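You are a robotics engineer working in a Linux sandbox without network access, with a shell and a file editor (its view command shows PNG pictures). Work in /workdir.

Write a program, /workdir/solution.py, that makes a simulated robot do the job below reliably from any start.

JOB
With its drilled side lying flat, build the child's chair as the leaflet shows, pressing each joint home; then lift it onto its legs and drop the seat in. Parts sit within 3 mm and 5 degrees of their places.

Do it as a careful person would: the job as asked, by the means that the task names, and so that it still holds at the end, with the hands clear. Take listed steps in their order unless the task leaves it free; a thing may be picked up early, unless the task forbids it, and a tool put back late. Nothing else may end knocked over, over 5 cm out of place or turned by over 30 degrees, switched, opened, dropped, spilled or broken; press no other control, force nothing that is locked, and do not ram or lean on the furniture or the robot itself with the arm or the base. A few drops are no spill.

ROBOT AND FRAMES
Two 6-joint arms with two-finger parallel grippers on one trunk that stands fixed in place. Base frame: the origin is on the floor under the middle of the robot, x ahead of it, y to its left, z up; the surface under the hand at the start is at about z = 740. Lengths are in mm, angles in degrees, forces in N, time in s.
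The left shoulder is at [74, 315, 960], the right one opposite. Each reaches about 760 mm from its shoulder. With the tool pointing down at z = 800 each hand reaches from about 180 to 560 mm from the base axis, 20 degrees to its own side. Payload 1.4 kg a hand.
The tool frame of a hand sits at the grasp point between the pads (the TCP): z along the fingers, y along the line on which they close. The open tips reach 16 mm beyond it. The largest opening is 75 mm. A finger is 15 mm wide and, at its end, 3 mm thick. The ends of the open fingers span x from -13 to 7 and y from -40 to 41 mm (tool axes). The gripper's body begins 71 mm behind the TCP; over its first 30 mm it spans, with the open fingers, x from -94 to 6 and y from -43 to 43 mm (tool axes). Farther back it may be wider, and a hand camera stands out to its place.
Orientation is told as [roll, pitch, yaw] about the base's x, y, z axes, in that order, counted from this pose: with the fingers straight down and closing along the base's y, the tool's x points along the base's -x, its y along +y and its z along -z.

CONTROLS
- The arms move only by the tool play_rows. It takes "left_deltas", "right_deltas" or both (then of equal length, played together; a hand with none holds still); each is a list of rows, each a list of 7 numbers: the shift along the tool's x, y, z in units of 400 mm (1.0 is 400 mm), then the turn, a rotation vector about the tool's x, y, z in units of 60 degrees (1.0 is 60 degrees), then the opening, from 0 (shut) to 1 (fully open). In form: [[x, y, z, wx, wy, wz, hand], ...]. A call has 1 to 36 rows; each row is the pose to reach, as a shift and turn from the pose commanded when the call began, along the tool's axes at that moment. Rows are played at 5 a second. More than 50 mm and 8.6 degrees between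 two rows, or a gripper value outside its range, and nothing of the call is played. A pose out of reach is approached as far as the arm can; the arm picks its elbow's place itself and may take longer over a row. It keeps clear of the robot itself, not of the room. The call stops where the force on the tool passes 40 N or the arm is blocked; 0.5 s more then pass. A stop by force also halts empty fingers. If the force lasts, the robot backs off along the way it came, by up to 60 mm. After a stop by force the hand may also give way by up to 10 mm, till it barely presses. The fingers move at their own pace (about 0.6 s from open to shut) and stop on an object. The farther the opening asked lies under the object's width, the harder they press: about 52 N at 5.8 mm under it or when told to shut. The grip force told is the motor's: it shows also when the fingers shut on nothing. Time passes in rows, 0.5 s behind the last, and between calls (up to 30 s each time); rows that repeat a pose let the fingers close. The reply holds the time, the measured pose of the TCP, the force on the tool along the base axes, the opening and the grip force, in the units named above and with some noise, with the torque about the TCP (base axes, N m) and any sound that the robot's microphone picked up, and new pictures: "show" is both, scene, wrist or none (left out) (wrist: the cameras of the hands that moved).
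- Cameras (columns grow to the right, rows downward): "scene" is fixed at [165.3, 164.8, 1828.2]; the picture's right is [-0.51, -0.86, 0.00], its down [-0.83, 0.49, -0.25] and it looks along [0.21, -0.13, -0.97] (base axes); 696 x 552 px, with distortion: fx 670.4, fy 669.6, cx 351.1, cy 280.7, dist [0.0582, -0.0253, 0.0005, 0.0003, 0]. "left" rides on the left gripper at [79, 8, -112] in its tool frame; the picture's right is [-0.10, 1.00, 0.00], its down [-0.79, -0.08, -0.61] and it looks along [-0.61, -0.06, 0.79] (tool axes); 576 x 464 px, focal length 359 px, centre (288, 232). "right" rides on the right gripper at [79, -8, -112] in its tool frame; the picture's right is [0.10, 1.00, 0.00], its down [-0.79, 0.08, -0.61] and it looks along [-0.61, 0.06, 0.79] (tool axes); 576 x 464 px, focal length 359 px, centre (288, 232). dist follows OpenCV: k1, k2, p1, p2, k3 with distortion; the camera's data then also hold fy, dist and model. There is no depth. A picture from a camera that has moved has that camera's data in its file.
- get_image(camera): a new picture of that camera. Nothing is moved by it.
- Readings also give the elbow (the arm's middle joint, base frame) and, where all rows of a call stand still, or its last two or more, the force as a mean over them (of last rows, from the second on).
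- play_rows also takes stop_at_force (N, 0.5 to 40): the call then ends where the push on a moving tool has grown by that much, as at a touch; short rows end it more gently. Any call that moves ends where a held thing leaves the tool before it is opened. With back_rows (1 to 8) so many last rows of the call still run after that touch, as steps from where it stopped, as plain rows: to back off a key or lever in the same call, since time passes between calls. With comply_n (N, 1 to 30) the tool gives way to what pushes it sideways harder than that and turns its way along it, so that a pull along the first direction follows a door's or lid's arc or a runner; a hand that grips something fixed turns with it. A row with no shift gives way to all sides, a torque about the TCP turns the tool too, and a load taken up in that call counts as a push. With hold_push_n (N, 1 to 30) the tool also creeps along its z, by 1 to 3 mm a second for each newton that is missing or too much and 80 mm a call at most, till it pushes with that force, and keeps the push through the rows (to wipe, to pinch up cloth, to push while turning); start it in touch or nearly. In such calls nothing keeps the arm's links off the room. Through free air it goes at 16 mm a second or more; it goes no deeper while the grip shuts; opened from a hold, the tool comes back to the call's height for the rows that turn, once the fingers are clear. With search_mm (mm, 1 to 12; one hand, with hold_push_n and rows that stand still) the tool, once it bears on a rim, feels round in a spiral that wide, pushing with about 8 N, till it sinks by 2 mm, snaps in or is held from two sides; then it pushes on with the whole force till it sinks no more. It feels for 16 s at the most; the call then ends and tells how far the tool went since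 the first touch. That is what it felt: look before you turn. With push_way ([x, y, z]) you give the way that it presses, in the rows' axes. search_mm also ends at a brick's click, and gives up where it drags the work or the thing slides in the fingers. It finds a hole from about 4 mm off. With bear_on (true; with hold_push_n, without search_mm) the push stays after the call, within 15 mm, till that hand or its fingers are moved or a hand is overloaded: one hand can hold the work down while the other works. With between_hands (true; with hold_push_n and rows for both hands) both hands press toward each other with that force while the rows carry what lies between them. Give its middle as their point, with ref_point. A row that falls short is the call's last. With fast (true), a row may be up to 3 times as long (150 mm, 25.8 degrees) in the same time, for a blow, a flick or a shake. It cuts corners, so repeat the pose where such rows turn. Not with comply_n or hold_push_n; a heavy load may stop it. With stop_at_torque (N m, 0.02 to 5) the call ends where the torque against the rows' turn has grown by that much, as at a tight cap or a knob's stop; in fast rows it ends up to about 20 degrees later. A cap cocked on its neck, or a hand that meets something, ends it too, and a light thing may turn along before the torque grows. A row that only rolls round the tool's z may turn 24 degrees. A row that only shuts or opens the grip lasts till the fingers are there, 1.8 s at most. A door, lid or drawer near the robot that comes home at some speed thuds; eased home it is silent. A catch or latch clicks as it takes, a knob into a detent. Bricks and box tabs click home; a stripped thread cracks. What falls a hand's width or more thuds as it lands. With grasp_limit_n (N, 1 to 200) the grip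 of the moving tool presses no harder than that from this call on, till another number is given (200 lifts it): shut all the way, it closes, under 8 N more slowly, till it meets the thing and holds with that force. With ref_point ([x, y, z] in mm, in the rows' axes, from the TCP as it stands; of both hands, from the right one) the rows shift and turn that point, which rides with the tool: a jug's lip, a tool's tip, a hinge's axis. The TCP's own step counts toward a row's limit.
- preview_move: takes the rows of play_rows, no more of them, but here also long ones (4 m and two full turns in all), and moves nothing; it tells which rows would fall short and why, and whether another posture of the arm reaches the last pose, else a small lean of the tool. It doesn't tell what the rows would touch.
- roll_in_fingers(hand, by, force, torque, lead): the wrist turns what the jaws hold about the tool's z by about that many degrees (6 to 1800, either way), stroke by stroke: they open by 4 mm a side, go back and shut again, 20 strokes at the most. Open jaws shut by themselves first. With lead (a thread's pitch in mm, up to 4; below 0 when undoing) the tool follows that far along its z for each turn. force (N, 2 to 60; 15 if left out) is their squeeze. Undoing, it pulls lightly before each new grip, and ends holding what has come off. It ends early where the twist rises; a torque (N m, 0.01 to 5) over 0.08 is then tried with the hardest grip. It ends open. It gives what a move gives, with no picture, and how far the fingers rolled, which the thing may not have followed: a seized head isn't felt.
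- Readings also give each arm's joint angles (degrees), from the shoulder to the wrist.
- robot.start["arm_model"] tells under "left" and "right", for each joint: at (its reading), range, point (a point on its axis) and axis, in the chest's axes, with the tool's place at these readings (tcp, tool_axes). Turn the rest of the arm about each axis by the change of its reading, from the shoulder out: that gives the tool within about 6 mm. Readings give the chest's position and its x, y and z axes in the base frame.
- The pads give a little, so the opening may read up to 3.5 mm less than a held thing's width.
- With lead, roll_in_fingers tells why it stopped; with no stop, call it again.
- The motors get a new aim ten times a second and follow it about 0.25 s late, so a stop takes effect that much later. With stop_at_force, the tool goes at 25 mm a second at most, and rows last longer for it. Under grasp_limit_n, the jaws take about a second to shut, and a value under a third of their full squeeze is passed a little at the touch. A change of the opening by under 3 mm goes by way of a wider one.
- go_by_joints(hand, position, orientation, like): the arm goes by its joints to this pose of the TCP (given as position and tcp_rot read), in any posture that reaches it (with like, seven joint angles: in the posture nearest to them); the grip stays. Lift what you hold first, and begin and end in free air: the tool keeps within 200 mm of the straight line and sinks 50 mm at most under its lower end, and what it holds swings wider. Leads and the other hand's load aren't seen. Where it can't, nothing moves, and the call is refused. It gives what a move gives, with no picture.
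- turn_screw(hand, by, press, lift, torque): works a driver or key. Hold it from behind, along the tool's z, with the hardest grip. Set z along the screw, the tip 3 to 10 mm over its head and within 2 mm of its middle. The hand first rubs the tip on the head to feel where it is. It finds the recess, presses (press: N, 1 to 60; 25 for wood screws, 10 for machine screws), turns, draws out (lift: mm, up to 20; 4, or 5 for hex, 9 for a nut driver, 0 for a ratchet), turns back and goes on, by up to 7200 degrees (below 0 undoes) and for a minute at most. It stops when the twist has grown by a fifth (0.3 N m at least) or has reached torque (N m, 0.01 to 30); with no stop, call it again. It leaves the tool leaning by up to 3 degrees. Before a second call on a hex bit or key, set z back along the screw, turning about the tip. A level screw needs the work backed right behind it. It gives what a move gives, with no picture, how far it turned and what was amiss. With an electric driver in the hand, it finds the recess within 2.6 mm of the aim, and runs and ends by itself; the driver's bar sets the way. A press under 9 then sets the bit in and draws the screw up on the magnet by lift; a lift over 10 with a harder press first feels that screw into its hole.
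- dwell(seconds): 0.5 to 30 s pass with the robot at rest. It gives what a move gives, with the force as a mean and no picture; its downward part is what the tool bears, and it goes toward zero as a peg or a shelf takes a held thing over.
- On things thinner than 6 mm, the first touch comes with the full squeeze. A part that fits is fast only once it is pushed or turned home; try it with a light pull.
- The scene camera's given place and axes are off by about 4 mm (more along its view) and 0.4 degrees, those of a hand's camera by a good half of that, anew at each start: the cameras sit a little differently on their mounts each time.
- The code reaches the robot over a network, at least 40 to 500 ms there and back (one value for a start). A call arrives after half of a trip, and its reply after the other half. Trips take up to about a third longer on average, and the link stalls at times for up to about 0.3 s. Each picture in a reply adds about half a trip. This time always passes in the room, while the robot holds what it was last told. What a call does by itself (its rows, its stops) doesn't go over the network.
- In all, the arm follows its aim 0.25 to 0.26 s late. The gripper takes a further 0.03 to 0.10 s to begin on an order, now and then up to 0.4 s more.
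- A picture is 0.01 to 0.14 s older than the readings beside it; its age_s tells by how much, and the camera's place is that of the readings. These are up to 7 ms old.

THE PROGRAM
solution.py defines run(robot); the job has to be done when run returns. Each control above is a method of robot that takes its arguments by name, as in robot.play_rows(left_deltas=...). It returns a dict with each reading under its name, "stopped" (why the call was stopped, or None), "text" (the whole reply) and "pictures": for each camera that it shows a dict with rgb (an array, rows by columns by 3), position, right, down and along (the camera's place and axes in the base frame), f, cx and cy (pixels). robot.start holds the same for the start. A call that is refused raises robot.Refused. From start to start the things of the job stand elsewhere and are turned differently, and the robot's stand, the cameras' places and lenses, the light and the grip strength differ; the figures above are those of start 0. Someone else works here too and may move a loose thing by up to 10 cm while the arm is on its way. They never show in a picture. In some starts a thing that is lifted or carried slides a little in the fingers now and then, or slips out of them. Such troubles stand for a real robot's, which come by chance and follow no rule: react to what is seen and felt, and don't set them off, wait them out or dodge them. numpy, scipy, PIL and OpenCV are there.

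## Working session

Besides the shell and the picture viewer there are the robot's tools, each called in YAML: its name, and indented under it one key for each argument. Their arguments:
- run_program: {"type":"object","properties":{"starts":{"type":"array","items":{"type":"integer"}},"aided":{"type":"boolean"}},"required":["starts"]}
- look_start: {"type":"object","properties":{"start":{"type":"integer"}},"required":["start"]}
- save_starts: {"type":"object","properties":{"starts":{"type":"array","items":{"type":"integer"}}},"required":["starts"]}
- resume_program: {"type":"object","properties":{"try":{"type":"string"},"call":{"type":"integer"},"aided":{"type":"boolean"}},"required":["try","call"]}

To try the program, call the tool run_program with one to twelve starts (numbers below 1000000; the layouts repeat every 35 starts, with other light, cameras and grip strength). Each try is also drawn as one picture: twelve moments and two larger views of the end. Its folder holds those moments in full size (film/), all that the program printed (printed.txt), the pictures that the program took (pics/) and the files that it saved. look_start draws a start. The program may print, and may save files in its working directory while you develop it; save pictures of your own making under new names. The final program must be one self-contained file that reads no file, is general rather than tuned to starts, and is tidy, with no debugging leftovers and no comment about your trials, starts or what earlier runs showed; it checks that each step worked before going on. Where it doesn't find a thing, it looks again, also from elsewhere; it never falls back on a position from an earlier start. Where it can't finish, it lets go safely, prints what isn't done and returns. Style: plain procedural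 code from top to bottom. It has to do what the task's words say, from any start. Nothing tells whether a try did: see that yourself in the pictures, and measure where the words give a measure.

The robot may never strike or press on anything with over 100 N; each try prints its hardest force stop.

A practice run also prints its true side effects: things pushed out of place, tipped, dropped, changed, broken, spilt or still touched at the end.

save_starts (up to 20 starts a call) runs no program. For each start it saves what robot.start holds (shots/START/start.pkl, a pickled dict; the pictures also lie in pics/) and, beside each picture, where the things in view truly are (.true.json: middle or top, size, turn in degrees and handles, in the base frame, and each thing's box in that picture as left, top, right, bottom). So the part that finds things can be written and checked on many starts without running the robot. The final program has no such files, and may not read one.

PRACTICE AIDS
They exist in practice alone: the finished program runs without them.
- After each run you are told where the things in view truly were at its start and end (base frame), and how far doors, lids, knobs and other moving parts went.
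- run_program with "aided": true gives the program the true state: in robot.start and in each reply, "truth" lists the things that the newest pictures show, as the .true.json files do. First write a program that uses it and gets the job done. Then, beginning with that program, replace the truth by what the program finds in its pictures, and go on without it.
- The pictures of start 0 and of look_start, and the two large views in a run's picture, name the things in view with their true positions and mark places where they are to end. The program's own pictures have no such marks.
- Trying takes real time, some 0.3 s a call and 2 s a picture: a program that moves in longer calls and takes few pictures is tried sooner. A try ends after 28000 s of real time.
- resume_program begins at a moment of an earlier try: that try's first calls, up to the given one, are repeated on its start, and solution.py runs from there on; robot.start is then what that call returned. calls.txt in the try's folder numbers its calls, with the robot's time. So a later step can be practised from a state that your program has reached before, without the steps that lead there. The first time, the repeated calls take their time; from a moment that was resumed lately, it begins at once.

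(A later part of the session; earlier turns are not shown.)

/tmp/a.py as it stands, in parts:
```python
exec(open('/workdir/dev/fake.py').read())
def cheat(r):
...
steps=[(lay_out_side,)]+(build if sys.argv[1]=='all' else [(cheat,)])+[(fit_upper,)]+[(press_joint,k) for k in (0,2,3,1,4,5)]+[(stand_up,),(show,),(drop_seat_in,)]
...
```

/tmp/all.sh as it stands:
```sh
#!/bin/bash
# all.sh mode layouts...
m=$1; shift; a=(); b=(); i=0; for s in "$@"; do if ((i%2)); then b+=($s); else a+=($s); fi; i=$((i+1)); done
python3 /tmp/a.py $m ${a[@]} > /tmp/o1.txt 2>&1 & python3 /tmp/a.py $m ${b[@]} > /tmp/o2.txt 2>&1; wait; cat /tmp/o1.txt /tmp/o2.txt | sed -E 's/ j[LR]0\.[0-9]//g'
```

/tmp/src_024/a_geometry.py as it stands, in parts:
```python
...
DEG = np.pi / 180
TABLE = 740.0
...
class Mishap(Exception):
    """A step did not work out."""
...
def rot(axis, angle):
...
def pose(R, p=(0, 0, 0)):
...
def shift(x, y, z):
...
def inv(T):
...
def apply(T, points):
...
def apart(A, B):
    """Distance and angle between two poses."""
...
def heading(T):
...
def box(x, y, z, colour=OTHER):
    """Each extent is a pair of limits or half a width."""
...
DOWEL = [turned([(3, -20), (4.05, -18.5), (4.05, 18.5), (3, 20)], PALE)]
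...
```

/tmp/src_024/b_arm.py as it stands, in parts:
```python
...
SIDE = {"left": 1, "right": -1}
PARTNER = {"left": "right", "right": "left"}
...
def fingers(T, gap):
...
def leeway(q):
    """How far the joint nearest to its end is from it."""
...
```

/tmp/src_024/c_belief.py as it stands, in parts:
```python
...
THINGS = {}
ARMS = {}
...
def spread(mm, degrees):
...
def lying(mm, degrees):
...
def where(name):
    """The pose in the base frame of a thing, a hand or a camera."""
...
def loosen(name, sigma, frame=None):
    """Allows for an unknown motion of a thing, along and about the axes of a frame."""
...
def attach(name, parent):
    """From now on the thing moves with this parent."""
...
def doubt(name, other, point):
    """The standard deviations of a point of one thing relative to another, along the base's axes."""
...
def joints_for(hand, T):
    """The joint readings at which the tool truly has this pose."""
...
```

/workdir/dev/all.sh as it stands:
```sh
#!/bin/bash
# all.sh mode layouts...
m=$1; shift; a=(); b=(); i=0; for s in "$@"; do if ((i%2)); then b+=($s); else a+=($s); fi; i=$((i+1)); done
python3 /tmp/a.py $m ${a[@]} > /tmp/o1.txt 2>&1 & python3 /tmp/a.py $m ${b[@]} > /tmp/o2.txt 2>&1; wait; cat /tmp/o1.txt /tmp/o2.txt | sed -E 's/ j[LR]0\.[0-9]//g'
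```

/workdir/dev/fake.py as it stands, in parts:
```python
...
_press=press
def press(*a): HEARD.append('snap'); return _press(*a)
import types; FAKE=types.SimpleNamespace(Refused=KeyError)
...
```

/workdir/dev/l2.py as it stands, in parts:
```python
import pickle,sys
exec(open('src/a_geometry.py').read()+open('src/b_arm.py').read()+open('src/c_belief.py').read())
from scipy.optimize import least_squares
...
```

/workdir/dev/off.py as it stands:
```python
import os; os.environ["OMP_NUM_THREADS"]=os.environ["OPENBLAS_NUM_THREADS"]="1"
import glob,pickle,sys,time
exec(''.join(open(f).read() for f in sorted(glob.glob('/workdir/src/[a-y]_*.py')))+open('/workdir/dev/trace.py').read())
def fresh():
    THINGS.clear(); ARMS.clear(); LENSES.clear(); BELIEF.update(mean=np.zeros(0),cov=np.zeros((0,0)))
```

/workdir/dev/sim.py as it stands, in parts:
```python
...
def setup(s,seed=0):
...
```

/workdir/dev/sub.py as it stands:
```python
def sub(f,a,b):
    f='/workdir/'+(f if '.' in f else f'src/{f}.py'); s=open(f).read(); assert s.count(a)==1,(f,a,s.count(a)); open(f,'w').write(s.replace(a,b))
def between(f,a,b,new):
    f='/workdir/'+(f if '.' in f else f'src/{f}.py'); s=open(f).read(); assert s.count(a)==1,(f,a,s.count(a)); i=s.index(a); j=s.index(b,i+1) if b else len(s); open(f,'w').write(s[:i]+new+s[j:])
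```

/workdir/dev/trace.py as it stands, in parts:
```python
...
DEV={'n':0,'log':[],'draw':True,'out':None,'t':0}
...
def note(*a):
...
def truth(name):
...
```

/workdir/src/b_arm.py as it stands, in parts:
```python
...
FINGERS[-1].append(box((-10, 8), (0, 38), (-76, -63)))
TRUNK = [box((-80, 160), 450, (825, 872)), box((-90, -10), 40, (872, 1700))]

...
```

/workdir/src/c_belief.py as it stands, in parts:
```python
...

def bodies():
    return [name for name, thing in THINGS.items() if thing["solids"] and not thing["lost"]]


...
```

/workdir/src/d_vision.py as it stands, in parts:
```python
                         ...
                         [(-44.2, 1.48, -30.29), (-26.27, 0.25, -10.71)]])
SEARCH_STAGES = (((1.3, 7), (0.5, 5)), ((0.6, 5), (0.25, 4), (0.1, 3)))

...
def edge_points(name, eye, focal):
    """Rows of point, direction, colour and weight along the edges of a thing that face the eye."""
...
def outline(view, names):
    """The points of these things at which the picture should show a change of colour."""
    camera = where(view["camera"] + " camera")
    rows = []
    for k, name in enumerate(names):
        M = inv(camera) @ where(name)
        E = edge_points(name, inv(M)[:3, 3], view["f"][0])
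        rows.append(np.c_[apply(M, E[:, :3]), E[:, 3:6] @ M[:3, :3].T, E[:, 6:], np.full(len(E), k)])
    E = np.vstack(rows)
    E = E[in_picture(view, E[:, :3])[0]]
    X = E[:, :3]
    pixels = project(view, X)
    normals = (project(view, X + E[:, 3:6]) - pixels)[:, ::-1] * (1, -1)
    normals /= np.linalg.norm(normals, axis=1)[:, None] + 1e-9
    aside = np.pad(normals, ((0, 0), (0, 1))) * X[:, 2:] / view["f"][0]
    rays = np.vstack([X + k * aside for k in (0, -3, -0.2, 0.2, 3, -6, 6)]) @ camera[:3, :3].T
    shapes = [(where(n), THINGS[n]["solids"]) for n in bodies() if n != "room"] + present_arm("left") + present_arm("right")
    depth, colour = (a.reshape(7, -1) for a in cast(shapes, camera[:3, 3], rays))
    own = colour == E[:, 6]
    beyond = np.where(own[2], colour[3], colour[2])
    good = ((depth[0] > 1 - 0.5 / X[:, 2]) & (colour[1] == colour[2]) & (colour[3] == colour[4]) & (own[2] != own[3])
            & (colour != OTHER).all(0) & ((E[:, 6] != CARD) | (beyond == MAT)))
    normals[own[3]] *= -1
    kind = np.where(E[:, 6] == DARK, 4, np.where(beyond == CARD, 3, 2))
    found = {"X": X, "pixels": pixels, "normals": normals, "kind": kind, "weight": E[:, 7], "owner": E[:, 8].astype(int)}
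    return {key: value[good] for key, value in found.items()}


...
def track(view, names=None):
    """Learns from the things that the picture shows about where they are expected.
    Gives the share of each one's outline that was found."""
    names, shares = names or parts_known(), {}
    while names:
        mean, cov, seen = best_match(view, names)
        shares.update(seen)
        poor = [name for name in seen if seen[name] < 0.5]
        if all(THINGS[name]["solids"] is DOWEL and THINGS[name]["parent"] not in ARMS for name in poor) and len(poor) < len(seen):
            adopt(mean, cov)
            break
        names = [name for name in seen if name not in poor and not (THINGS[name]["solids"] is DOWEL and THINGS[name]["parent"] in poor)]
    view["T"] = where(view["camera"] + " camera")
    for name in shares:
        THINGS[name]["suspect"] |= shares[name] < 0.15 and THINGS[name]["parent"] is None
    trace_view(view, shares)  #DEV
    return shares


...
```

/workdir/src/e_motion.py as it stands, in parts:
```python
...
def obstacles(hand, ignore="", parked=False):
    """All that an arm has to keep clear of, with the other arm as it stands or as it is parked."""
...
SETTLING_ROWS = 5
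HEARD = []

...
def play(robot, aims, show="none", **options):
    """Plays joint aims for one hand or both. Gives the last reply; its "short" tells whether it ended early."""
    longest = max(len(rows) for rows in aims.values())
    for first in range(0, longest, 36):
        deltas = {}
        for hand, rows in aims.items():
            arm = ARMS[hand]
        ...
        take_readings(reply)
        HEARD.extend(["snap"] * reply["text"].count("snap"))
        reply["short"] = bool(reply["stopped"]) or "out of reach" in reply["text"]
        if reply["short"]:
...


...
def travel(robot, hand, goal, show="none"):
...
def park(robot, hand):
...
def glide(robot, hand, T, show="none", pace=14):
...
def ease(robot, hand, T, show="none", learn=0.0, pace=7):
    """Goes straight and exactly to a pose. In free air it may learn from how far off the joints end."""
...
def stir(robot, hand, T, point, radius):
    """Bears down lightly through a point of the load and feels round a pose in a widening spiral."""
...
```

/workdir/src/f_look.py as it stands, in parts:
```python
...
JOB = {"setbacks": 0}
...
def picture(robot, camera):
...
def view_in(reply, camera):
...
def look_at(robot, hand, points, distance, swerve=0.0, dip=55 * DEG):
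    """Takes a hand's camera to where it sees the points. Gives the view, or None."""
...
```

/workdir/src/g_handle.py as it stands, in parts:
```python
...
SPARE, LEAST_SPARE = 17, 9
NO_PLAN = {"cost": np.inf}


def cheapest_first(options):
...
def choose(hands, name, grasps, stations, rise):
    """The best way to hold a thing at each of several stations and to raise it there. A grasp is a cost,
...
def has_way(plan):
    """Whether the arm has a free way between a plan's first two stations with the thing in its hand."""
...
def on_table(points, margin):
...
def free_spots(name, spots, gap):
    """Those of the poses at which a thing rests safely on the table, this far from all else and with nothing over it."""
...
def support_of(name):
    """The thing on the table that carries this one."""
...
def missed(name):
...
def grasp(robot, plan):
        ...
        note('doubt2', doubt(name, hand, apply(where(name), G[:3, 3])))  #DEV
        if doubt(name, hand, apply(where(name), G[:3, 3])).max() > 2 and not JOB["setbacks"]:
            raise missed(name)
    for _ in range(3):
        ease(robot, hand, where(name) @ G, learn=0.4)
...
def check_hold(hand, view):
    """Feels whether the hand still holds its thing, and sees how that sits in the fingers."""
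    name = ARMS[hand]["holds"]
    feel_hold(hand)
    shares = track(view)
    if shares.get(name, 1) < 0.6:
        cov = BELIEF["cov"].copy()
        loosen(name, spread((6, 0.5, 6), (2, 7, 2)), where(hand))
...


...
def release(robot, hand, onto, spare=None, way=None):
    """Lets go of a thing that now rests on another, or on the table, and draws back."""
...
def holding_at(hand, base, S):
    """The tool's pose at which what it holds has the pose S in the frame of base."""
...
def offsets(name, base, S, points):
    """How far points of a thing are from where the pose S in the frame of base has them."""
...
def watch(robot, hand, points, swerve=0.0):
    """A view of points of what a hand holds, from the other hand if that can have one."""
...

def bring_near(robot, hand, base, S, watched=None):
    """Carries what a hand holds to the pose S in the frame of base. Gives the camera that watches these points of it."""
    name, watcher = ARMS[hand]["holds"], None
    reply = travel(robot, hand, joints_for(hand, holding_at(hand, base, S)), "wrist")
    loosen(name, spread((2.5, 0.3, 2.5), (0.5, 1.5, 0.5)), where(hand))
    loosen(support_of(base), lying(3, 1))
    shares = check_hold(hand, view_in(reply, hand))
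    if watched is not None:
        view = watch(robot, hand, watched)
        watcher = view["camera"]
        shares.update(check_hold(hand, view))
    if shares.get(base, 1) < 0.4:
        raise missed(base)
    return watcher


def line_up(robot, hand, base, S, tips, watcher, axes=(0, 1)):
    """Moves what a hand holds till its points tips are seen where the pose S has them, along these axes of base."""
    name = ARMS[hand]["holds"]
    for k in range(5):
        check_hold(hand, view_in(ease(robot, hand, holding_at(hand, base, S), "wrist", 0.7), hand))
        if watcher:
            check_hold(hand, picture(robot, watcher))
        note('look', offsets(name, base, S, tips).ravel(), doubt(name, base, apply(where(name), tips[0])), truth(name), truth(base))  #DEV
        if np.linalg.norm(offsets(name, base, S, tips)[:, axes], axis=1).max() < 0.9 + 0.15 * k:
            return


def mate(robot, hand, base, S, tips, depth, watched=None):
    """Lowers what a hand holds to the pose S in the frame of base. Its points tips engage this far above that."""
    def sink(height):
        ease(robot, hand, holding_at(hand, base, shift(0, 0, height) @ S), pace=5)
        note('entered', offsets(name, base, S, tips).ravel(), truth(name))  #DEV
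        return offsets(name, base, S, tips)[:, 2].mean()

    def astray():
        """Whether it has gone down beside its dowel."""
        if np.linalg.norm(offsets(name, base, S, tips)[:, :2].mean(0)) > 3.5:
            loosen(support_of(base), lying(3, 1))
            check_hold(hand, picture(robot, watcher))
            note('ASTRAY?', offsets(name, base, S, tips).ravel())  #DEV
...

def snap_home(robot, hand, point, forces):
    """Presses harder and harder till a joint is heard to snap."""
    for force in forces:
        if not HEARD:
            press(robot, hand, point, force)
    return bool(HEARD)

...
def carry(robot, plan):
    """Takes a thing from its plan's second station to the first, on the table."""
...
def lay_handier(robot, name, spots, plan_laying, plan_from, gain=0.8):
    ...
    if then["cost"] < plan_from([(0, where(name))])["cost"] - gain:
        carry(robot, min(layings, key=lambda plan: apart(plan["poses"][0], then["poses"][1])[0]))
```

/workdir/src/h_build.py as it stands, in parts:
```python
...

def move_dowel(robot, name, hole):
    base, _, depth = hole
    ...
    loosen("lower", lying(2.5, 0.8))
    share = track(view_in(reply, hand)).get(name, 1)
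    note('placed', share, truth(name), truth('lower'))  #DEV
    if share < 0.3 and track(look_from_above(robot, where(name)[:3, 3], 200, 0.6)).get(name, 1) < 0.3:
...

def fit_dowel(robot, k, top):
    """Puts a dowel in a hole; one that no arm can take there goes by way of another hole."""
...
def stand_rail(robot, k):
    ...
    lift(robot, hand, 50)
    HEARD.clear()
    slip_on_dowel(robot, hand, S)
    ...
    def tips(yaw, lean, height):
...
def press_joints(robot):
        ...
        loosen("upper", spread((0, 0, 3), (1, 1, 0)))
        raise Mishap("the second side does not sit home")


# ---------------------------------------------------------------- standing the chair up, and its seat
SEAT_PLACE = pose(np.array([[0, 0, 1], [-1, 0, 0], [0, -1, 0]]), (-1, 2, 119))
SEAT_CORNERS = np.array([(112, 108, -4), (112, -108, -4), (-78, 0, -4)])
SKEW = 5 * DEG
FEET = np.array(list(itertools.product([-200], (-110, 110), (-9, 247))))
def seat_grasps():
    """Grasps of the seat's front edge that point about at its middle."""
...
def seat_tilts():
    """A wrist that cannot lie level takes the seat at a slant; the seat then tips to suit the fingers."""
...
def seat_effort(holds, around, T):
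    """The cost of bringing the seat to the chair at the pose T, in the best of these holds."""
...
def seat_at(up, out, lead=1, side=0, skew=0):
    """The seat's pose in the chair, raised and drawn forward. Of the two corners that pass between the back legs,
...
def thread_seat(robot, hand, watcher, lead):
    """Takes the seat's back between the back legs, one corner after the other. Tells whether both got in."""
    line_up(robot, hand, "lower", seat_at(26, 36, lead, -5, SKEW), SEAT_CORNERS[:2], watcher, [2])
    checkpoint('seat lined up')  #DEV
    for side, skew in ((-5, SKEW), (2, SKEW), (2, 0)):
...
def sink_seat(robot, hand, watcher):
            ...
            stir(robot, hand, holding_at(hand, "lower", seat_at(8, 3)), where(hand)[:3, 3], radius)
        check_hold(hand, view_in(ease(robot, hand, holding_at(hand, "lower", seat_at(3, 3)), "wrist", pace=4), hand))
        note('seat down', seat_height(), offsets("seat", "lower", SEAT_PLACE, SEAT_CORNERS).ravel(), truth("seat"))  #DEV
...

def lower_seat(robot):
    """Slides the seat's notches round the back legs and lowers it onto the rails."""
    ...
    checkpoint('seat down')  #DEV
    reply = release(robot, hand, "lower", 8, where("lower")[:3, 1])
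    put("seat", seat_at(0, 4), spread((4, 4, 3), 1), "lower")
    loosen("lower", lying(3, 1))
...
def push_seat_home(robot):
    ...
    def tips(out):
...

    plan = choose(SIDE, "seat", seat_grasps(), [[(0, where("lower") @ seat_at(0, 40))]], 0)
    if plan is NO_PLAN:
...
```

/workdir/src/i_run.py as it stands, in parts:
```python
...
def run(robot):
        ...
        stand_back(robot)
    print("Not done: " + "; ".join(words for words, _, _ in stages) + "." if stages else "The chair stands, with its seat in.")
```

```bash
cd /workdir; cp -r src /tmp/src_026; cat > /tmp/ed.py <<'F'
exec(open('/workdir/dev/sub.py').read())
sub('b_arm','box((-90, -10), 40, (872, 1700))','box((-90, 14), 55, (872, 1700))')
# dowel edges in the fingers' shadow
sub('d_vision','''        E = edge_points(name, inv(M)[:3, 3], view["f"][0])
''','''        E = edge_points(name, inv(M)[:3, 3], view["f"][0])
        if is_dowel(name) and THINGS[name]["parent"] in ARMS:
            E = E[apply(THINGS[name]["T"], E[:, :3])[:, 2] > FINGER_SHADOW]
''')
sub('d_vision','SEARCH_STAGES = ','FINGER_SHADOW = 18\nSEARCH_STAGES = ')
sub('c_belief','def bodies():','''def is_dowel(name):
    return THINGS[name]["solids"] is DOWEL


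def bodies():''')
import re
for f in ('d_vision','f_look','g_handle','h_build','i_run'):
    p=f'/workdir/src/{f}.py'; s=open(p).read(); open(p,'w').write(s.replace('THINGS[name]["solids"] is DOWEL','is_dowel(name)'))
sub('g_handle','''    """Feels whether the hand still holds its thing, and sees how that sits in the fingers."""''',
'''    """Feels whether the hand still holds its thing, and sees how that sits in the fingers.
    Whether a dowel has slid shows only from the side."""''')
sub('g_handle','''    if shares.get(name, 1) < 0.6:
        cov''','''    if shares.get(name, 1) < 0.6 and (not is_dowel(name) or view["camera"] == PARTNER[hand]):
        cov''')
sub('g_handle','NO_PLAN = {"cost": np.inf}\n','NO_PLAN = {"cost": np.inf}\nSLIDE = spread((2.5, 0.3, 2.5), (0.5, 1.5, 0.5))\n')
between('g_handle','def bring_near(','def snap_home(','''def bring_near(robot, hand, base, S, watched=None):
    """Carries what a hand holds to the pose S in the frame of base. Gives the camera that watches these points of it.
    A dowel is watched only if it looks amiss."""
    name, watcher = ARMS[hand]["holds"], None
    reply = travel(robot, hand, joints_for(hand, holding_at(hand, base, S)), "wrist")
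    loosen(name, SLIDE * (0.3 if is_dowel(name) else 1), where(hand))
    loosen(support_of(base), lying(3, 1))
    shares = check_hold(hand, view_in(reply, hand))
    if is_dowel(name) and shares.get(name, 1) < 0.45:
        note('AMISS', shares[name])  #DEV
        loosen(name, SLIDE, where(hand))
        watched = [(0, 0, -20)]
    if watched is not None:
        view = watch(robot, hand, watched)
        watcher = view["camera"]
        shares.update(check_hold(hand, view))
    if shares.get(base, 1) < 0.4:
        raise missed(base)
    return watcher


def line_up(robot, hand, base, S, tips, watcher, axes=(0, 1)):
    """Moves what a hand holds till its points tips are seen where the pose S has them, along these axes of base.
    Tells whether they are near enough."""
    name = ARMS[hand]["holds"]
    for k in range(5):
        if leeway(joints_for(hand, holding_at(hand, base, S))) < -3 * DEG:
            raise Mishap(f"the {hand} arm cannot bring {name} to its place")
        check_hold(hand, view_in(ease(robot, hand, holding_at(hand, base, S), "wrist", 0.7), hand))
        if watcher:
            check_hold(hand, picture(robot, watcher))
        note('look', offsets(name, base, S, tips).ravel(), doubt(name, base, apply(where(name), tips[0])), truth(name), truth(base))  #DEV
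        off = np.linalg.norm(offsets(name, base, S, tips)[:, axes], axis=1).max()
        if off < 0.9 + 0.15 * k:
            break
    return off < 3.5


def mate(robot, hand, base, S, tips, depth, watched=None):
    """Lowers what a hand holds to the pose S in the frame of base. Its points tips engage this far above that."""
    def sink(height):
        ease(robot, hand, holding_at(hand, base, shift(0, 0, height) @ S), pace=5)
        note('entered', offsets(name, base, S, tips).ravel(), truth(name))  #DEV
        return offsets(name, base, S, tips)[:, 2].mean()

    def astray():
        """Whether it has gone down beside its place."""
        if watcher and np.linalg.norm(offsets(name, base, S, tips)[:, :2].mean(0)) > 3.5:
            loosen(support_of(base), lying(3, 1))
            check_hold(hand, picture(robot, watcher))
            note('ASTRAY?', offsets(name, base, S, tips).ravel())  #DEV
        return np.linalg.norm(offsets(name, base, S, tips)[:, :2].mean(0)) > 8

    name = ARMS[hand]["holds"]
    watcher = bring_near(robot, hand, base, shift(0, 0, depth + 22) @ S, watched)
    for attempt in range(4):
        if attempt:
            note('AGAIN', name)  #DEV
            glide(robot, hand, holding_at(hand, base, shift(0, 0, depth + 10) @ S))
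            loosen(name, SLIDE, where(hand))
            loosen(support_of(base), lying(3, 1))
            view = watch(robot, hand, tips if watched is None else watched, (0, 0.6, -0.6)[attempt - 1])
            watcher = view["camera"]
            check_hold(hand, view)
        if not line_up(robot, hand, base, shift(0, 0, depth + 5) @ S, tips, watcher):
            continue
        left = sink(depth - 10)
        if left > depth - 3:
            note('STIR')  #DEV
            touching = holding_at(hand, base, shift(0, 0, min(left, depth + 3) - 1.5) @ S)
            stir(robot, hand, touching, apply(where(name), tips).mean(0), 4.5)
            left = sink(depth - 10)
        for height in (-2, -5):
            if 2 < left < depth - 1.5:
                left = sink(max(height, left - 18))
        if left < depth - 9 and not astray():
            return
    raise Mishap(f"{name} does not go home")


''')
between('h_build','    share = track(view_in(reply, hand)).get(name, 1)\n    note(\'placed\'','def fit_dowel(','''    if not stands(robot, name, view_in(reply, hand)):
        attach(name, None)
        raise missed(name)


''')
sub('h_build','def move_dowel(','''def stands(robot, name, view):
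    """Whether a dowel shows where it was put; if it does not in this view, it is looked at from elsewhere."""
    shares = [track(view).get(name, -1)]
    for hand, swerve, dip in ((view["camera"], 0.5, 45), (PARTNER[view["camera"]], 0, 30), (view["camera"], -0.6, 30)):
        if max(shares) < 0.45:
            park(robot, PARTNER[hand])
            other = look_at(robot, hand, apply(where(name), (0, 0, 14)), 170, swerve, dip * DEG)
            shares.append(track(other).get(name, -1) if other else -1)
    note('placed', shares, truth(name), truth('lower'))  #DEV
    return not 0 <= max(shares) < 0.45


def move_dowel(''')
sub('h_build','''    line_up(robot, hand, "lower", seat_at(26, 36, lead, -5, SKEW), SEAT_CORNERS[:2], watcher, [2])
''','''    if not line_up(robot, hand, "lower", seat_at(26, 36, lead, -5, SKEW), SEAT_CORNERS[:2], watcher, [2]):
        return False
''')
sub('h_build','holding_at(hand, "lower", seat_at(3, 3)), "wrist", pace=4)','holding_at(hand, "lower", seat_at(6 - radius / 2, 3)), "wrist", pace=4)')
sub('h_build','''def lower_seat(robot):''','''def let_seat_drop(robot, hand):
    """Rests the seat's back on its rail and lets go of the front from so high that the lower finger clears the front rail."""
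    S = seat_at(0, 3) @ pose(rot(1, 3 * DEG), (96, 0, -9)) @ shift(-96, 0, 9)
    ARMS[hand].update(burden=(np.zeros(3), 1.5), bias=ARMS[hand]["empty bias"])
    for _ in range(2):
        ease(robot, hand, holding_at(hand, "lower", S), learn=0.6, pace=4)
    note('seat tipped', offsets("seat", "lower", SEAT_PLACE, SEAT_CORNERS).ravel(), truth("seat"))  #DEV
    return release(robot, hand, "lower", 6, where("lower")[:3, :2] @ (0.1, 1))


def lower_seat(robot):''')
sub('h_build','''    reply = release(robot, hand, "lower", 8, where("lower")[:3, 1])
''','''    reply = let_seat_drop(robot, hand)
''')
sub('h_build','seat_at(0, 40))]], 0)','seat_at(0, 48))]], 0)')
sub('g_handle','''        carry(robot, min(layings, key=lambda plan: apart(plan["poses"][0], then["poses"][1])[0]))
''','''        laying = min(layings, key=lambda plan: apart(plan["poses"][0], then["poses"][1])[0])
        if name.startswith("rail") or has_way(laying):
            carry(robot, laying)
''')
sub('g_handle','''and not JOB["setbacks"]:
            raise missed(name)''','''and not JOB["setbacks"]:
            THINGS[support_of(name)]["suspect"] = True
            raise Mishap(f"too little of {name} is in sight")''')
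sub('e_motion','''        HEARD.extend(["snap"] * reply["text"].count("snap"))
''','''        for sound in HEARD:
            HEARD[sound] |= sound in reply["text"]
''')
sub('e_motion','HEARD = []','HEARD = {"snap": False, "pop": False}')
for f in ('g_handle','h_build'):
    p=f'/workdir/src/{f}.py'; s=open(p).read()
    s=s.replace('HEARD.clear()','HEARD["snap"] = False').replace('bool(HEARD)','HEARD["snap"]').replace('not HEARD:','not HEARD["snap"]:')
    open(p,'w').write(s)
sub('h_build','''        raise Mishap("the second side does not sit home")
''','''        raise Mishap("the second side does not sit home")
    HEARD["pop"] = False
''')
sub('i_run','''    print("Not done: " + "; ".join(words for words, _, _ in stages) + "." if stages else "The chair stands, with its seat in.")''',
'''    undone = [words for words, _, _ in stages] + ["press home a joint that was heard to come apart"] * HEARD["pop"]
    print("Not done: " + "; ".join(undone) + "." if undone else "The chair stands, with its seat in.")''')
F
python3 /tmp/ed.py; grep -n HEARD src/*.py | cut -c1-150; grep -h "placed" runs/026_*/notes.txt | awk '{print $4}' | sort -n | tr '\n' ' '; echo;  grep -h -o "heard: [a-z ,]*" runs/*/notes.txt | sort | uniq -c; grep -h "seat down [0-9]" runs/026_*/notes.txt | cut -c1-100
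```

```text
src/e_motion.py:144:HEARD = {"snap": False, "pop": False}
src/e_motion.py:172:        for sound in HEARD:
src/e_motion.py:173:            HEARD[sound] |= sound in reply["text"]
src/g_handle.py:326:        if not HEARD["snap"]:
src/g_handle.py:328:    return HEARD["snap"]
src/h_build.py:164:    THINGS[name]["fast"] = HEARD["snap"]
src/h_build.py:165:    if not HEARD["snap"]:
src/h_build.py:169:    note('left', HEARD, untwist(inv(rail_place(k)) @ THINGS[name]["T"]) / spread(1, 1), truth(name), truth('lower'))  #DEV
src/h_build.py:203:    HEARD["snap"] = False
src/h_build.py:217:    HEARD["snap"] = False
src/h_build.py:227:        if not HEARD["snap"]:
src/h_build.py:283:    HEARD["snap"] = False
src/h_build.py:291:    note('upper', HEARD, untwist(inv(UPPER_PLACE) @ THINGS["upper"]["T"]) / spread(1, 1), truth("upper"), truth('lower'))  #DEV
src/h_build.py:317:    note('joint', k, HEARD, truth("upper"))  #DEV
src/h_build.py:329:    HEARD["pop"] = False
src/i_run.py:99:    undone = [words for words, _, _ in stages] + ["press home a joint that was heard to come apart"] * HEARD["pop"]
0.1 0.12 0.41 0.6 0.65 0.7 0.73 0.73 0.75 0.8 0.81 0.82 0.85 0.86 0.89 0.91 0.92 0.92 0.93 0.94 0.95 0.95 0.95 0.95 0.95 0.96 0.96 0.96 0.96 0.96 0.97 0.97 0.97 0.97 0.97 0.97 0.97 0.97 0.97 0.97 0.97 0.97 0.97 0.97 0.97 1 1 1 1 1.0 1.0 1.0 1.0 1.0 1.0 1.0 1.0 1.0 1.0 1.0 1.0 1.0 1.0 1.0 1.0 1.0 1.0 1.0 1.0 1.0 1.0 1.0 1.0 1.0 1.0 1.0 1.0 1.0 1.0 1.0 1.0 1.0 1.0 1.0 1.0 1.0 1.0 1.0 1.0 1.0 1.0 1.0 1.0 1.0 1.0 1.0 1.0 1.0 1.0 1.0 1.0 1.0 1.0 1.0 1.0 1.0 1.0 1.0 1.0 1.0 1.0 1.0 1.0 1.0 1.0 1.0 1.0 1.0 1.0 1.0 1.0 1.0 1.0 1.0 1.0 1.0 1.0 1.0 1.0 1.0 1.0 
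      1 heard: pop
    169 heard: snap
      2 heard: thud
[1853s c501] seat down 6.41 [ 6.56  2.38 -0.07  5.41  2.71 -0.07  5.09  2.54 -0.37] |seat T[418, 200
[2020s c549] seat down 6.36 [6.46 3.11 0.46 5.71 3.31 0.46 5.52 3.21 0.29] |seat T[473, 77, 933] y-7
[1757s c482] seat down 6.48 [6.6  2.1  1.15 5.32 2.92 1.14 5.25 2.51 0.43] |seat T[384, 193, 933] y-
[1813s c523] seat down 7.03 [ 7.14  3.23 -0.27  6.27  3.4  -0.27  6.09  3.31 -0.42] |seat T[472, 242
[1777s c528] seat down 10.07 [10.1   3.15 -0.16  7.18  3.38 -0.18  8.38  3.26 -0.37] |seat T[599, 32
[1690s c513] seat down 12.02 [11.87  4.34 -1.13  7.27  4.14 -1.18  9.69  4.24 -0.98] |seat T[527, 27
[1701s c515] seat down 8.46 [8.5  2.33 1.93 6.75 3.94 1.91 7.33 3.12 0.5 ] |seat T[527, 269, 935] y-
[1742s c495] seat down 7.62 [7.76 2.49 0.83 5.94 2.96 0.82 6.02 2.72 0.41] |seat T[449, 122, 934] y-
[1975s c544] seat down 6.36 [6.36 2.5  0.87 5.04 3.13 0.87 5.65 2.81 0.32] |seat T[529, -35, 933] y-
[1797s c511] seat down 4.57 [ 4.54  4.05 -0.    4.29  3.95 -0.    4.44  4.    0.08] |seat T[470, 279
```

```bash
cd /workdir; python3 - <<'F'
exec(open('/workdir/dev/sub.py').read())
sub('h_build','seat_at(6 - radius / 2, 3)','seat_at(3, 3)')
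sub('dev/fake.py',"HEARD.append('snap')","HEARD['snap']=True")
F
grep -h -B1 "seat lined up" runs/026_*/notes.txt | grep look | cut -c1-80; time /tmp/all.sh all 4 14; time /tmp/all.sh end 10 12 16 18 19 21
```

```text
[1832s c494] look [-5.75 -1.25 -0.11 -2.92 -0.97 -0.15] [0.5  0.36 0.44] |seat T
[2000s c542] look [-1.02  0.28  0.51 -0.14  0.38  0.52] [0.44 0.57 0.19] |seat T
[1739s c475] look [ 0.39  0.14 -0.45 -0.46  0.11 -0.46] [0.43 0.19 0.27] |seat T
[1791s c514] look [-1.36 -0.03  0.86 -0.84  0.11  0.85] [0.56 0.32 0.25] |seat T
[1761s c521] look [-0.    0.51 -0.8   0.46 -0.08 -0.85] [0.5  0.31 0.25] |seat T
[1674s c506] look [ 1.42  2.24 -0.46  0.16  1.42 -0.54] [0.35 0.26 0.2 ] |seat T
[1723s c488] look [-0.06  0.38  0.07  0.25  0.28  0.08] [0.5  0.27 0.2 ] |seat T
[1952s c535] look [ 1.88 -0.87  0.62  0.66 -0.2   0.67] [0.37 0.38 0.18] |seat T
[1780s c504] look [-1.75 -0.18  0.31 -1.45  0.16  0.28] [0.75 0.32 0.25] |seat T
   chair [450. -80.] 240
4 [ 390. -183.] FAIL drop_seat_in [] no arm can take the seat to the chair 88s sim 1444 lR1.0 dR0.7 dL1.6 dL0.3 dL0.1 dL0.2 dL0.2 rR1.8 rL0.4 rR1.8 rR0.5 rR3.0 rL0.4 rR1.8 rR0.4 rR0.5 rR1.5 rR0.5 rR3.0 rR0.8 dL1.2 dR1.6 dL1.1 dR1.4 dL1.4 dL1.2 dL1.1 dL0.9 uR1.7 xL4.1 xR0.5 lR0.5 xL4.1 lL4.1
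   plan lower right 1.0001106358203673 17 [ 0.  0. -1.] [-28. -23.  11.] [ 32.  44.  99.  38.   1. -60.] [ 30.  47.  93.  41.   1. -58.]
   plan dowel 0 right 0.702924109392672 17 [ 1.  0. -1.] [-6.  0. 24.] [48. 69. 52. 14.  4. -0.] [12. 46. 99. -8. 10.  6.]
   plan dowel 1 left 1.5646665875405112 17 [ 1.  0. -1.] [-7.  0. 23.] [  0.  34. 126. -26.  38.  30.] [-42.  76.  43.  11.  28.  21.]
   plan dowel 2 left 0.3472410344622404 17 [ 1.  0. -1.] [-5.  0. 25.] [ -8.  32. 116.  -3.  -2.  -6.] [-55.  66.  53.  26.   5.   4.]
   plan dowel 3 left 0.11337756481829969 17 [ 0.  0. -1.] [-3.  0. 25.] [ -2.  36. 104.  15.   1.  -2.] [-63.  64.  54.  38.   1.  -2.]
   plan dowel 4 left 0.1805659276391931 17 [ 0.  0. -1.] [-3.  0. 25.] [-13.  47.  84.  23.   3.   2.] [-42.  40.  97.  17.   4.   3.]
   plan dowel 5 left 0.18099553110790556 17 [ 0.  0. -1.] [-3.  0. 25.] [-10.  46.  86.  23.  -2.  -9.] [-50.  30. 115.  10.   7.  10.]
   plan rail 0 right 1.7873491643475221 17 [ 1.  0. -1.] [ -2.   0. -30.] [ 61.  52.  92.  39.  56. -89.] [  8.  23. 144. -21.   4.   2.]
   plan rail 0 left 0.4047142347147805 17 [ 0.  0. -1.] [  0.   0. 102.] [-43.  26.  78.  47.  -4. -11.] [-46.  31.  70.  58. -19. -42.]
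   plan rail 1 right 1.7785760142988565 17 [ 1.  0. -1.] [-2.  0.  0.] [-12.  28. 129.  20. -54.  93.] [ -2.  20. 150. -24.  -1.  -6.]
   plan rail 1 right 0.47054749022510306 17 [ 0.  0. -1.] [  0.   0. 102.] [ 13.  14.  92.  65. -16. -62.] [16. 10. 98. 54.  7. 13.]
   plan rail 2 right 2.990765832196961 17 [ 1.  0. -1.] [-11.   0.   0.] [ 70.  52.  78.  74.  41. -58.] [-13.  24. 155. -41. -11. -15.]
   plan rail 2 left 0.38654418543841 17 [ 0.  0. -1.] [  0.   0. 102.] [-51.  21.  82.  56.   0.  -5.] [-52.  25.  77.  66. -13. -50.]
   plan rail 3 right 1.8461468498248284 17 [ 1.  0. -0.] [-11.   0.  30.] [-21.  18. 144.  30. -63.  74.] [-19.  22. 141.  -5.  -6. -19.]
   plan rail 3 right 0.4105404169239635 17 [ 0.  0. -1.] [  0.   0. 102.] [ 23.   1. 107.  67.  -6. -54.] [ 19.   1. 107.  63.   5.  17.]
   plan rail 5 right 0.45546900075530483 17 [-1.  0.  0.] [0. 0. 0.] [-39.  38. 109.  34.   1. -67.] [-27.  44.  98.  39.   1. -30.]
   plan rail 5 right 1.5084198847283035 17 [ 1.  0. -0.] [ 0.  0. 30.] [  4.  31. 110. -23. -22. -14.] [-68.  39. 118.  26. -24.  82.]
   plan rail 5 right 0.5197128238385461 17 [ 1.  0. -1.] [  0.   0. 102.] [  7.  38.  65.  40. -13. -20.] [11. 37. 67. 37.  9.  7.]
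   plan rail 4 right 3.0350632277639775 17 [ 1.  0. -0.] [ 0.  0. 30.] [-10.  47. 103.  12. -73. 107.] [-29.  22. 136.  10.  -7. -34.]
   plan rail 4 right 0.8055678525874332 17 [ 0.  0. -1.] [  0.   0. 102.] [  6.  38.  59.  72. -26. -67.] [13. 26. 80. 46.  8.  9.]
   plan dowel 6 left 1.1753689687293623 17 [ 1.  0. -1.] [-6.  0. 24.] [ -7.  37. 115. -16.  -3.  -5.] [-60.  36.  63.  36.  12.  11.]
   plan dowel 6 right 1.5743924626784738 17 [ 1.  0. -1.] [-6.  0. 24.] [ 23. -32. 134.  34.   8.   4.] [12. 31. 73. 32. 10.  6.]
   plan dowel 7 left 1.1367308005500782 17 [ 1.  0. -1.] [-6.  0. 24.] [  1.  37. 115. -15.  13.  12.] [-60.  36.  63.  36.  12.  11.]
   plan dowel 7 right 1.4215119866807748 17 [ 1.  0. -1.] [-5.  0. 25.] [ 22. -23. 125.  44.   6.   4.] [14. 20. 83. 43.  9.  9.]
   plan dowel 8 left 1.4202065431847952 17 [ 1.  0. -1.] [-7.  0. 23.] [-11.  44. 109. -29.   5.   3.] [-54.  38.  66.  20.   7.   4.]
   plan dowel 9 left 1.1640999660445277 17 [ 1.  0. -1.] [-6.  0. 24.] [ -7.  44. 100.  -9.   7.   6.] [-60.  36.  63.  36.  12.  11.]
   plan dowel 10 left 1.0578929991143429 17 [ 0.  0. -1.] [-3.  0. 25.] [-6. 55. 70. 30. -0. -5.] [-42.  30.  64.  61.   4.   3.]
   plan dowel 11 left 0.8523544308230662 17 [ 0.  0. -1.] [-3.  0. 25.] [-2. 54. 72. 29.  1. -2.] [-51.  16.  84.  55.  -0.  -5.]
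   plan upper right 1.7039031540695797 17 [ 0.  0. -1.] [-66. -96.  11.] [17. 11. 89. 71.  4. 14.] [51. 55. 78. 42.  9. 49.]
   plan joint right 0.2810290315391985 25.0
   plan joint right 0.18933988244902672 25.0
   plan joint right 0.18917249998942445 25.0
   plan joint right 0.18640577351287613 25.0
   plan joint right 0.3608652381980153 35.0
   plan joint right 0.5353981633974483 45.0
    x left 4.064659725325988 [ 0.  1. -1.] [-28. -34. 238.] [-11.  47. 107. -65.  71. -89.] [-54.   5.  93.  63. -33. -58.]
    x right 0.48651612461474525 [ 0.  1. -1.] [-28. -34. 238.] [62. 20. 77. 56. 32. 42.] [ 14.  16.  82.  72. -37. -74.]
   plan lower right 0.48651612461474525 17 [ 0.  1. -1.] [-28. -34. 238.] [62. 20. 86. 47. 32. 42.] [ 14.  15.  91.  63. -37. -74.]
    x left 4.064659725325988 [ 0.  1. -1.] [-28. -34. 238.] [-11.  47. 107. -65.  71. -89.] [-54.   5.  93.  63. -33. -58.]
   plan lower left 4.064659725325988 17 [ 0.  1. -1.] [-28. -34. 238.] [-11.  54. 106. -70.  71. -89.] [-54.   4. 102.  54. -33. -58.]
   chair [450. 240.] 90
14 [450. 359.] ok 90s sim 1462 dR0.6 dL0.6 dL0.3 dL0.1 dL0.2 dL0.2 rR1.0 rR0.6 rR1.9 rR0.5 rR1.0 rR0.6 rR2.1 rR0.4 rR1.8 rR0.5 rR0.4 rR1.5 rR0.3 dL1.4 dR1.5 dL1.3 dR1.4 dL1.3 dL1.1 dL0.9 dL0.9 uL2.1 xR1.9 xR2.0 xR2.0 lR2.0 sR1.1
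   plan dowel 0 right 0.5955392802019122 17 [ 1.  0. -1.] [-6.  0. 24.] [51. 58. 69.  4.  3.  7.] [ 16.  42. 100. -11.   6.  10.]
   plan dowel 1 left 0.5549919476547269 17 [ 1.  0. -1.] [-6.  0. 24.] [-11.  21. 139. -25.   3.  -1.] [-46.  63.  59.  14.   6.   3.]
   plan dowel 2 left 0.34218421085653955 17 [ 1.  0. -1.] [-5.  0. 25.] [ -9.  21. 130.  -6.  -5. -11.] [-56.  55.  70.  21.  -1.  -5.]
   plan dowel 3 left 0.12364475041344818 17 [ 0.  0. -1.] [-3.  0. 25.] [ -3.  25. 119.  11.  -1.  -6.] [-64.  55.  66.  35.   2.   2.]
   plan dowel 4 left 0.18830831482315263 17 [ 0.  0. -1.] [-3.  0. 25.] [-15.  35. 102.  18.   0.  -3.] [-44.  30. 111.  14.  -2.  -8.]
   plan dowel 5 left 0.21821623726302486 17 [ 0.  0. -1.] [-3.  0. 25.] [-12.  34. 104.  18.  -5. -14.] [-53.  22. 124.  10.   7.  12.]
   plan rail 0 right 1.000118250721936 17 [-1.  0.  0.] [ 2. -0.  0.] [-43.  43.  95.  38.  -2. -54.] [  9.  22. 133.  21.  -2.   8.]
   plan rail 0 right 0.5640955822719599 17 [ 1.  0. -1.] [-2.  0. 30.] [ 56.  13. 119.   1.  38.  38.] [-73.  41. 117.  15. -37.  97.]
   plan rail 1 right 1.9320776005964884 17 [ 1.  0. -1.] [ -2.   0. -60.] [ -9.  37. 128.   9. -57.  94.] [ -2.  17. 149. -26.  -2.   2.]
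   plan rail 1 right 0.46225382936288517 17 [ 0.  0. -1.] [  0.   0. 102.] [ 17.  10.  93.  63. -20. -59.] [20.  5. 99. 52.  3. 16.]
   plan rail 2 right 0.9996356754602553 17 [-1.  0.  0.] [11. -0.  0.] [-43.  44.  93.  38.  -2. -54.] [-14.  22. 134.  20.  -2. -14.]
   plan rail 2 right 0.5970622195258432 17 [ 1.  0. -1.] [-11.   0.  60.] [ 71.   2. 124.  20.  47.  54.] [-77.  42. 115.  19. -37.  91.]
   plan rail 3 right 2.093224272742083 17 [ 1.  0. -0.] [-11.   0. -30.] [-19.  32. 142.  20. -65.  71.] [-24.  21. 135.  -3. -14. -25.]
   plan rail 3 right 0.38660721525238995 17 [ 0.  0. -1.] [  0.   0. 102.] [ 26.  -4. 108.  66. -10. -51.] [ 23.  -4. 108.  62.   1.  20.]
   plan rail 5 right 1.8124972604130176 17 [ 1.  0. -1.] [ 0.  0. 90.] [  9.  23.  93.   7. -23. -13.] [-89.  27. 148.  -1. -37.  94.]
   plan rail 5 right 0.519866456804897 17 [ 1.  0. -1.] [  0.   0. 102.] [ 11.  33.  67.  38. -17. -17.] [15. 32. 70. 34.  5. 10.]
   plan rail 4 right 0.40461101290658813 17 [-1.  0.  0.] [0. 0. 0.] [-26.  33. 113.  30.  -2. -45.] [-33.  28. 121.  27.  -2. -30.]
   plan rail 4 right 1.454594832554527 17 [ 1.  0. -1.] [ 0.  0. 90.] [ 10.   6. 116.   1. -22. -13.] [-75.  32. 137.  11. -37.  85.]
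   plan rail 4 right 0.3047219188513641 17 [ 0.  0. -1.] [  0.   0. 102.] [ 15.  32.  63.  62.  -9. -16.] [16. 31. 64. 61.  2. 13.]
   plan dowel 6 left 1.3737522804409998 17 [ 1.  0. -1.] [-6.  0. 24.] [ -5.  26. 129. -20.   7.   4.] [-56.  37.  58.  40.  -2.  -5.]
   plan dowel 6 right 1.5383327087649665 17 [ 1.  0. -1.] [-6.  0. 24.] [ 19. -18. 123.  25.  -3.   2.] [16. 26. 76. 30.  6. 10.]
   plan dowel 7 left 1.334527119776184 17 [ 1.  0. -1.] [-6.  0. 24.] [  1.  26. 129. -19.  11.   8.] [-56.  37.  58.  40.  -2.  -5.]
   plan dowel 7 right 1.3511262350845454 17 [ 0.  0. -1.] [-3.  0. 25.] [21.  0. 99. 52.  5. 17.] [17. 26. 67. 58.  3. 13.]
   plan dowel 8 left 1.3448075515596027 17 [ 1.  0. -1.] [-6.  0. 24.] [-13.  34. 114. -13.   1.  -2.] [-56.  37.  58.  40.  -2.  -5.]
   plan dowel 9 left 1.1229007745210349 17 [ 1.  0. -1.] [-6.  0. 24.] [ -9.  33. 116. -14.   5.   1.] [-63.  27.  73.  35.   4.   1.]
   plan dowel 10 left 0.9495873124408659 17 [ 0.  0. -1.] [-3.  0. 25.] [-7. 41. 91. 23. -3. -9.] [-44.  17.  80.  59.  -2.  -8.]
   plan dowel 11 left 0.8741950287992555 17 [ 0.  0. -1.] [-3.  0. 25.] [-3. 41. 92. 23. -1. -6.] [-54.   5.  94.  56.   0.  -3.]
   plan upper left 2.0985015226283243 17 [-0. -0. -1.] [-28.  -3.  10.] [-48.  37.  50.  68.  17.  29.] [-17.  25. 129.  17.  29.  68.]
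   plan joint right 0.21682917689281753 25.0
   plan joint right 0.18633231299858238 25.0
   plan joint right 0.1836981794043488 14.999999999999998
   plan joint right 0.18633231299858238 25.0
   plan joint right 0.28362490066776613 25.0
   plan joint right 0.5353981633974483 45.0
    x right 1.9006636245230686 [-0.  0. -1.] [-28. -34. 238.] [ 27.  64.  66. -45. -72.  92.] [ 16.   5.  88.  81. -10. 101.]
    x right 2.0040750973467114 [-0.  0. -1.] [-28. -34. 238.] [ 27.  64.  66. -45. -72.  92.] [ 18.  14.  78.  82. -10. 106.]
    x right 2.0040750973467114 [-0.  0. -1.] [-28. -34. 238.] [ 27.  64.  66. -45. -72.  92.] [ 18.  14.  78.  82. -10. 106.]
   plan lower right 2.0040750973467114 17 [-0.  0. -1.] [-28. -34. 238.] [ 27.  69.  65. -49. -72.  92.] [ 18.  13.  87.  73. -10. 106.]
   plan seat right 1.0705659517397024 17 [ 1.  0. -0.] [-103.  -35.   -4.] [-36.  38. 123. -24. -47.  64.] [ 69.  32. 106. -26.  46. 118.] [ 73.  30. 108. -25.  49. 120.]
   chair [510. -80.] 60
10 [570.  23.] ok 41s sim 331 lR1.4 uL1.6 xR3.1 xR3.2 xR3.2 lR3.2 sR1.9
   chair [540.  80.] 45
16 [624. 164.] ok 80s sim 382 lL1.1 uL1.4 xR1.2 xL1.5 xL1.5 lL1.5 sR1.4
   chair [540.  40.] 45
19 [624. 124.] ok 47s sim 371 lR1.1 uL1.1 xR1.2 xL2.0 xL2.0 lL2.0 sR1.4
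   chair [540.   0.] 45
12 [624.  84.] ok 74s sim 403 lR1.0 uR1.5 xL1.8 xR6.0 xR0.4 lR0.4 xL1.8 lL1.8 sR1.4
   chair [540.  40.] 45
18 [624. 124.] ok 60s sim 367 lL1.3 uL1.1 xL1.1 xL1.4 xL1.4 lL1.4 sR1.4
   chair [390. 280.] 135
21 [306. 364.] ok 41s sim 422 lR1.2 uL1.3 xL1.9 xL0.3 lL0.3 xL1.9 lL1.9 sR1.3
real	1m30.710s
user	2m53.655s
sys	0m0.193s

real	2m55.727s
user	5m29.100s
sys	0m0.288s
```

```bash
cd /workdir; cat dev/sim.py; cat > /tmp/b.py <<'F'
import sys; sys.argv=['','end']
exec(open('/tmp/a.py').read())
setup(4,0)
for f,*a in steps[:3]: f(None,*a)
for h in SIDE: park(None,h)
plans = (choose([hand], "seat", [option], [seat_tilts()], 60) for hand in SIDE for option in seat_grasps())
holds = cheapest_first((plan["cost"], plan["hand"], plan["G"]) for plan in plans if plan is not NO_PLAN)[:12]
for c,h,G in holds: print(round(c,2),h,G[:3,3],G[:3,2],G[:3,0])
spots = (pose(rot(2, yaw * DEG) @ rot(1, -np.pi / 2), (x, y, TABLE + 200)) @ shift(0, 0, -119)
         for x in range(300, 740, 30) for y in range(-520, 401, 40) for yaw in range(0, 360, 15))
spots = [T for T in free_spots("lower", spots, 30) if on_table(apply(T, FEET), 30)]
around = {hand: obstacles(hand, "lower", parked=True) for hand in SIDE}
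good = cheapest_first((seat_effort(holds, around, T), T) for T in spots)
print(len(spots),len(good), where('seat')[:3,3], heading(where('seat'))/DEG, where('tray')[:3,3], JOB['edge'])
for s in THINGS['room']['solids']: print(s['corners'].min(0),s['corners'].max(0))
for c,T in good[:50]: print(round(c,2),apply(T,(0,0,119))[:2],round(np.arctan2(T[1,1],T[0,1])/DEG-90)%360)
F
python3 /tmp/b.py
```

```text
exec(open('/workdir/dev/off.py').read())
sys.path.insert(0,'/workdir/dev'); from layouts import layout
os.makedirs('/tmp/sim',exist_ok=True); os.chdir('/tmp/sim')
START=pickle.load(open('/workdir/shots/0/start.pkl','rb'))
np.set_printoptions(precision=0)
def setup(s,seed=0):
    rng=np.random.default_rng(s*100+seed); fresh(); JOB.clear(); JOB['setbacks']=0; begin_belief(START); L=layout(s)
    g=lambda k:[t for t in sorted(L,key=lambda t:-t['centre'][1]) if k in t['name']]
    P=lambda t:pose(rot(2,(t['yaw']+90)*DEG),t['centre'])
    ox,oy=np.array(g('drop-in')[0]['centre'][:2])-(575,-280); Z=np.zeros(6)
    for h in SIDE:
        a=ARMS[h]; BELIEF['mean'][a['at']][:6]=rng.normal(size=6)*(.7,.7,.7,2,2,2)*DEG; a.update(q=REST[h],aim=REST[h],terms=error_terms(h,REST[h],0))
    put('seat',shift(575+ox,-280+oy,809),Z,solids=SEAT); put('lower',P(g('left side')[0]),Z,solids=FRAME)
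    for _ in range(200):
        put('upper',pose(rot(2,0),(378+ox+rng.uniform(-30,30),262+oy+rng.uniform(0,8),749)),Z,solids=FRAME)
        if gap_between(placed([(where('upper'),FRAME)]),placed([(where('lower'),FRAME)]),10)>=10: break
    put('tray',shift(494+ox,330+oy,740),Z,solids=TRAY)
    for k,(x,y) in enumerate(SOCKETS): put(f'dowel {k}',shift(x,y,25),Z,'tray',DOWEL)
    for k in range(6):
        if k<2: T=P(g('pine')[k]); y=T[1,3]
        else: y-=rng.uniform(42,62); T=pose(rot(2,rng.normal()*3*DEG),(308+ox+rng.uniform(-32,32),y,740+RAIL_WIDTHS[k]/2))
        put(f'rail {k}',T@pose(rot(1,-np.pi/2)),Z,solids=RAILS[RAIL_WIDTHS[k]])
    put('room',np.eye(4),Z,solids=[box((645+ox,1000),(-100+oy,430+oy),(740,1000)),box((850+ox,1000),(-700,700),(740,1000)),box((150+ox,900),(-900,-626+oy),(740,810)),box((150+ox,900),(520+oy,900),(740,810))])
    put('seat stand',where('seat'),Z,solids=SEAT_STAND)
    JOB['edge']=150+ox; JOB['table']=(GRID[...,0]>150+ox)&(GRID[...,1]<520+oy)
    return ox,oy
0.61 right [-103.  -35.   -4.] [1. 0. 0.] [-0.  1. -0.]
0.73 right [-103.  -70.   -4.] [1. 1. 0.] [-1.  1. -0.]
0.73 right [-103.  -35.   -4.] [1. 1. 0.] [-1.  1. -0.]
0.81 right [-103.    0.   -4.] [1. 0. 0.] [ 0.  1. -0.]
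0.83 right [-103.  -70.   -4.] [1. 0. 0.] [-0.  1. -0.]
0.87 right [-103.    0.   -4.] [1. 0. 0.] [-0.  1. -0.]
0.91 right [-103.    0.   -4.] [1. 0. 0.] [ 0. -1. -0.]
0.95 right [-103.  -35.   -4.] [1. 0. 0.] [-0.  1. -0.]
1.0 right [-103.  -35.   -4.] [1. 0. 0.] [ 0. -1. -0.]
1.08 right [-103.    0.   -4.] [ 1. -0.  0.] [ 0.  1. -0.]
1.08 right [-103.    0.   -4.] [1. 0. 0.] [ 0. -1. -0.]
1.09 right [-103.    0.   -4.] [ 1. -0.  0.] [-0. -1. -0.]
340 53 [ 625. -380.  809.] 0.0 [544. 230. 740.] 200.0
[ 695. -200.  740.] [1000.  330. 1000.]
[ 900. -700.  740.] [1000.  700. 1000.]
[ 200. -900.  740.] [ 900. -726.  810.]
[200. 420. 740.] [900. 900. 810.]
0.65 [540. 240.] 90
0.68 [510. 240.] 90
0.72 [480. 240.] 90
0.77 [450. 240.] 90
0.89 [480.  80.] 150
0.92 [510.  80.] 165
1.02 [480.  40.] 150
1.03 [510.  40.] 165
1.18 [480.  40.] 165
1.21 [450.  80.] 150
1.25 [450.  40.] 150
1.29 [420.  80.] 150
1.3 [540.   0.] 90
1.32 [510.   0.] 165
1.41 [480.   0.] 165
1.41 [510.   0.] 90
1.47 [510. -40.] 165
1.5 [480.   0.] 150
1.53 [450.   0.] 150
1.54 [480.   0.] 90
1.54 [450.  40.] 165
1.55 [510. -40.] 75
1.58 [480. -40.] 135
1.6 [540. -40.] 90
1.6 [450.   0.] 165
1.6 [480. -40.] 150
1.68 [510. -80.] 165
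1.69 [420.  40.] 150
1.69 [420.  40.] 165
1.77 [480.   0.] 75
1.77 [420.   0.] 150
1.82 [390. 240.] 90
1.84 [480. -40.] 165
1.85 [480. -40.] 75
1.86 [390.  40.] 165
1.87 [450.   0.] 90
1.91 [510. -40.] 90
1.92 [510.   0.] 180
1.92 [540. -80.] 90
1.93 [480. -80.] 165
1.94 [450.   0.] 75
1.94 [480.   0.] 180
1.97 [450.   0.] 180
2.01 [420.   0.] 165
2.03 [450. -40.] 150
2.07 [420.   0.] 180
2.12 [480. -40.] 90
2.13 [510. -80.] 90
2.25 [450. -80.] 165
2.26 [450. -40.] 90
```

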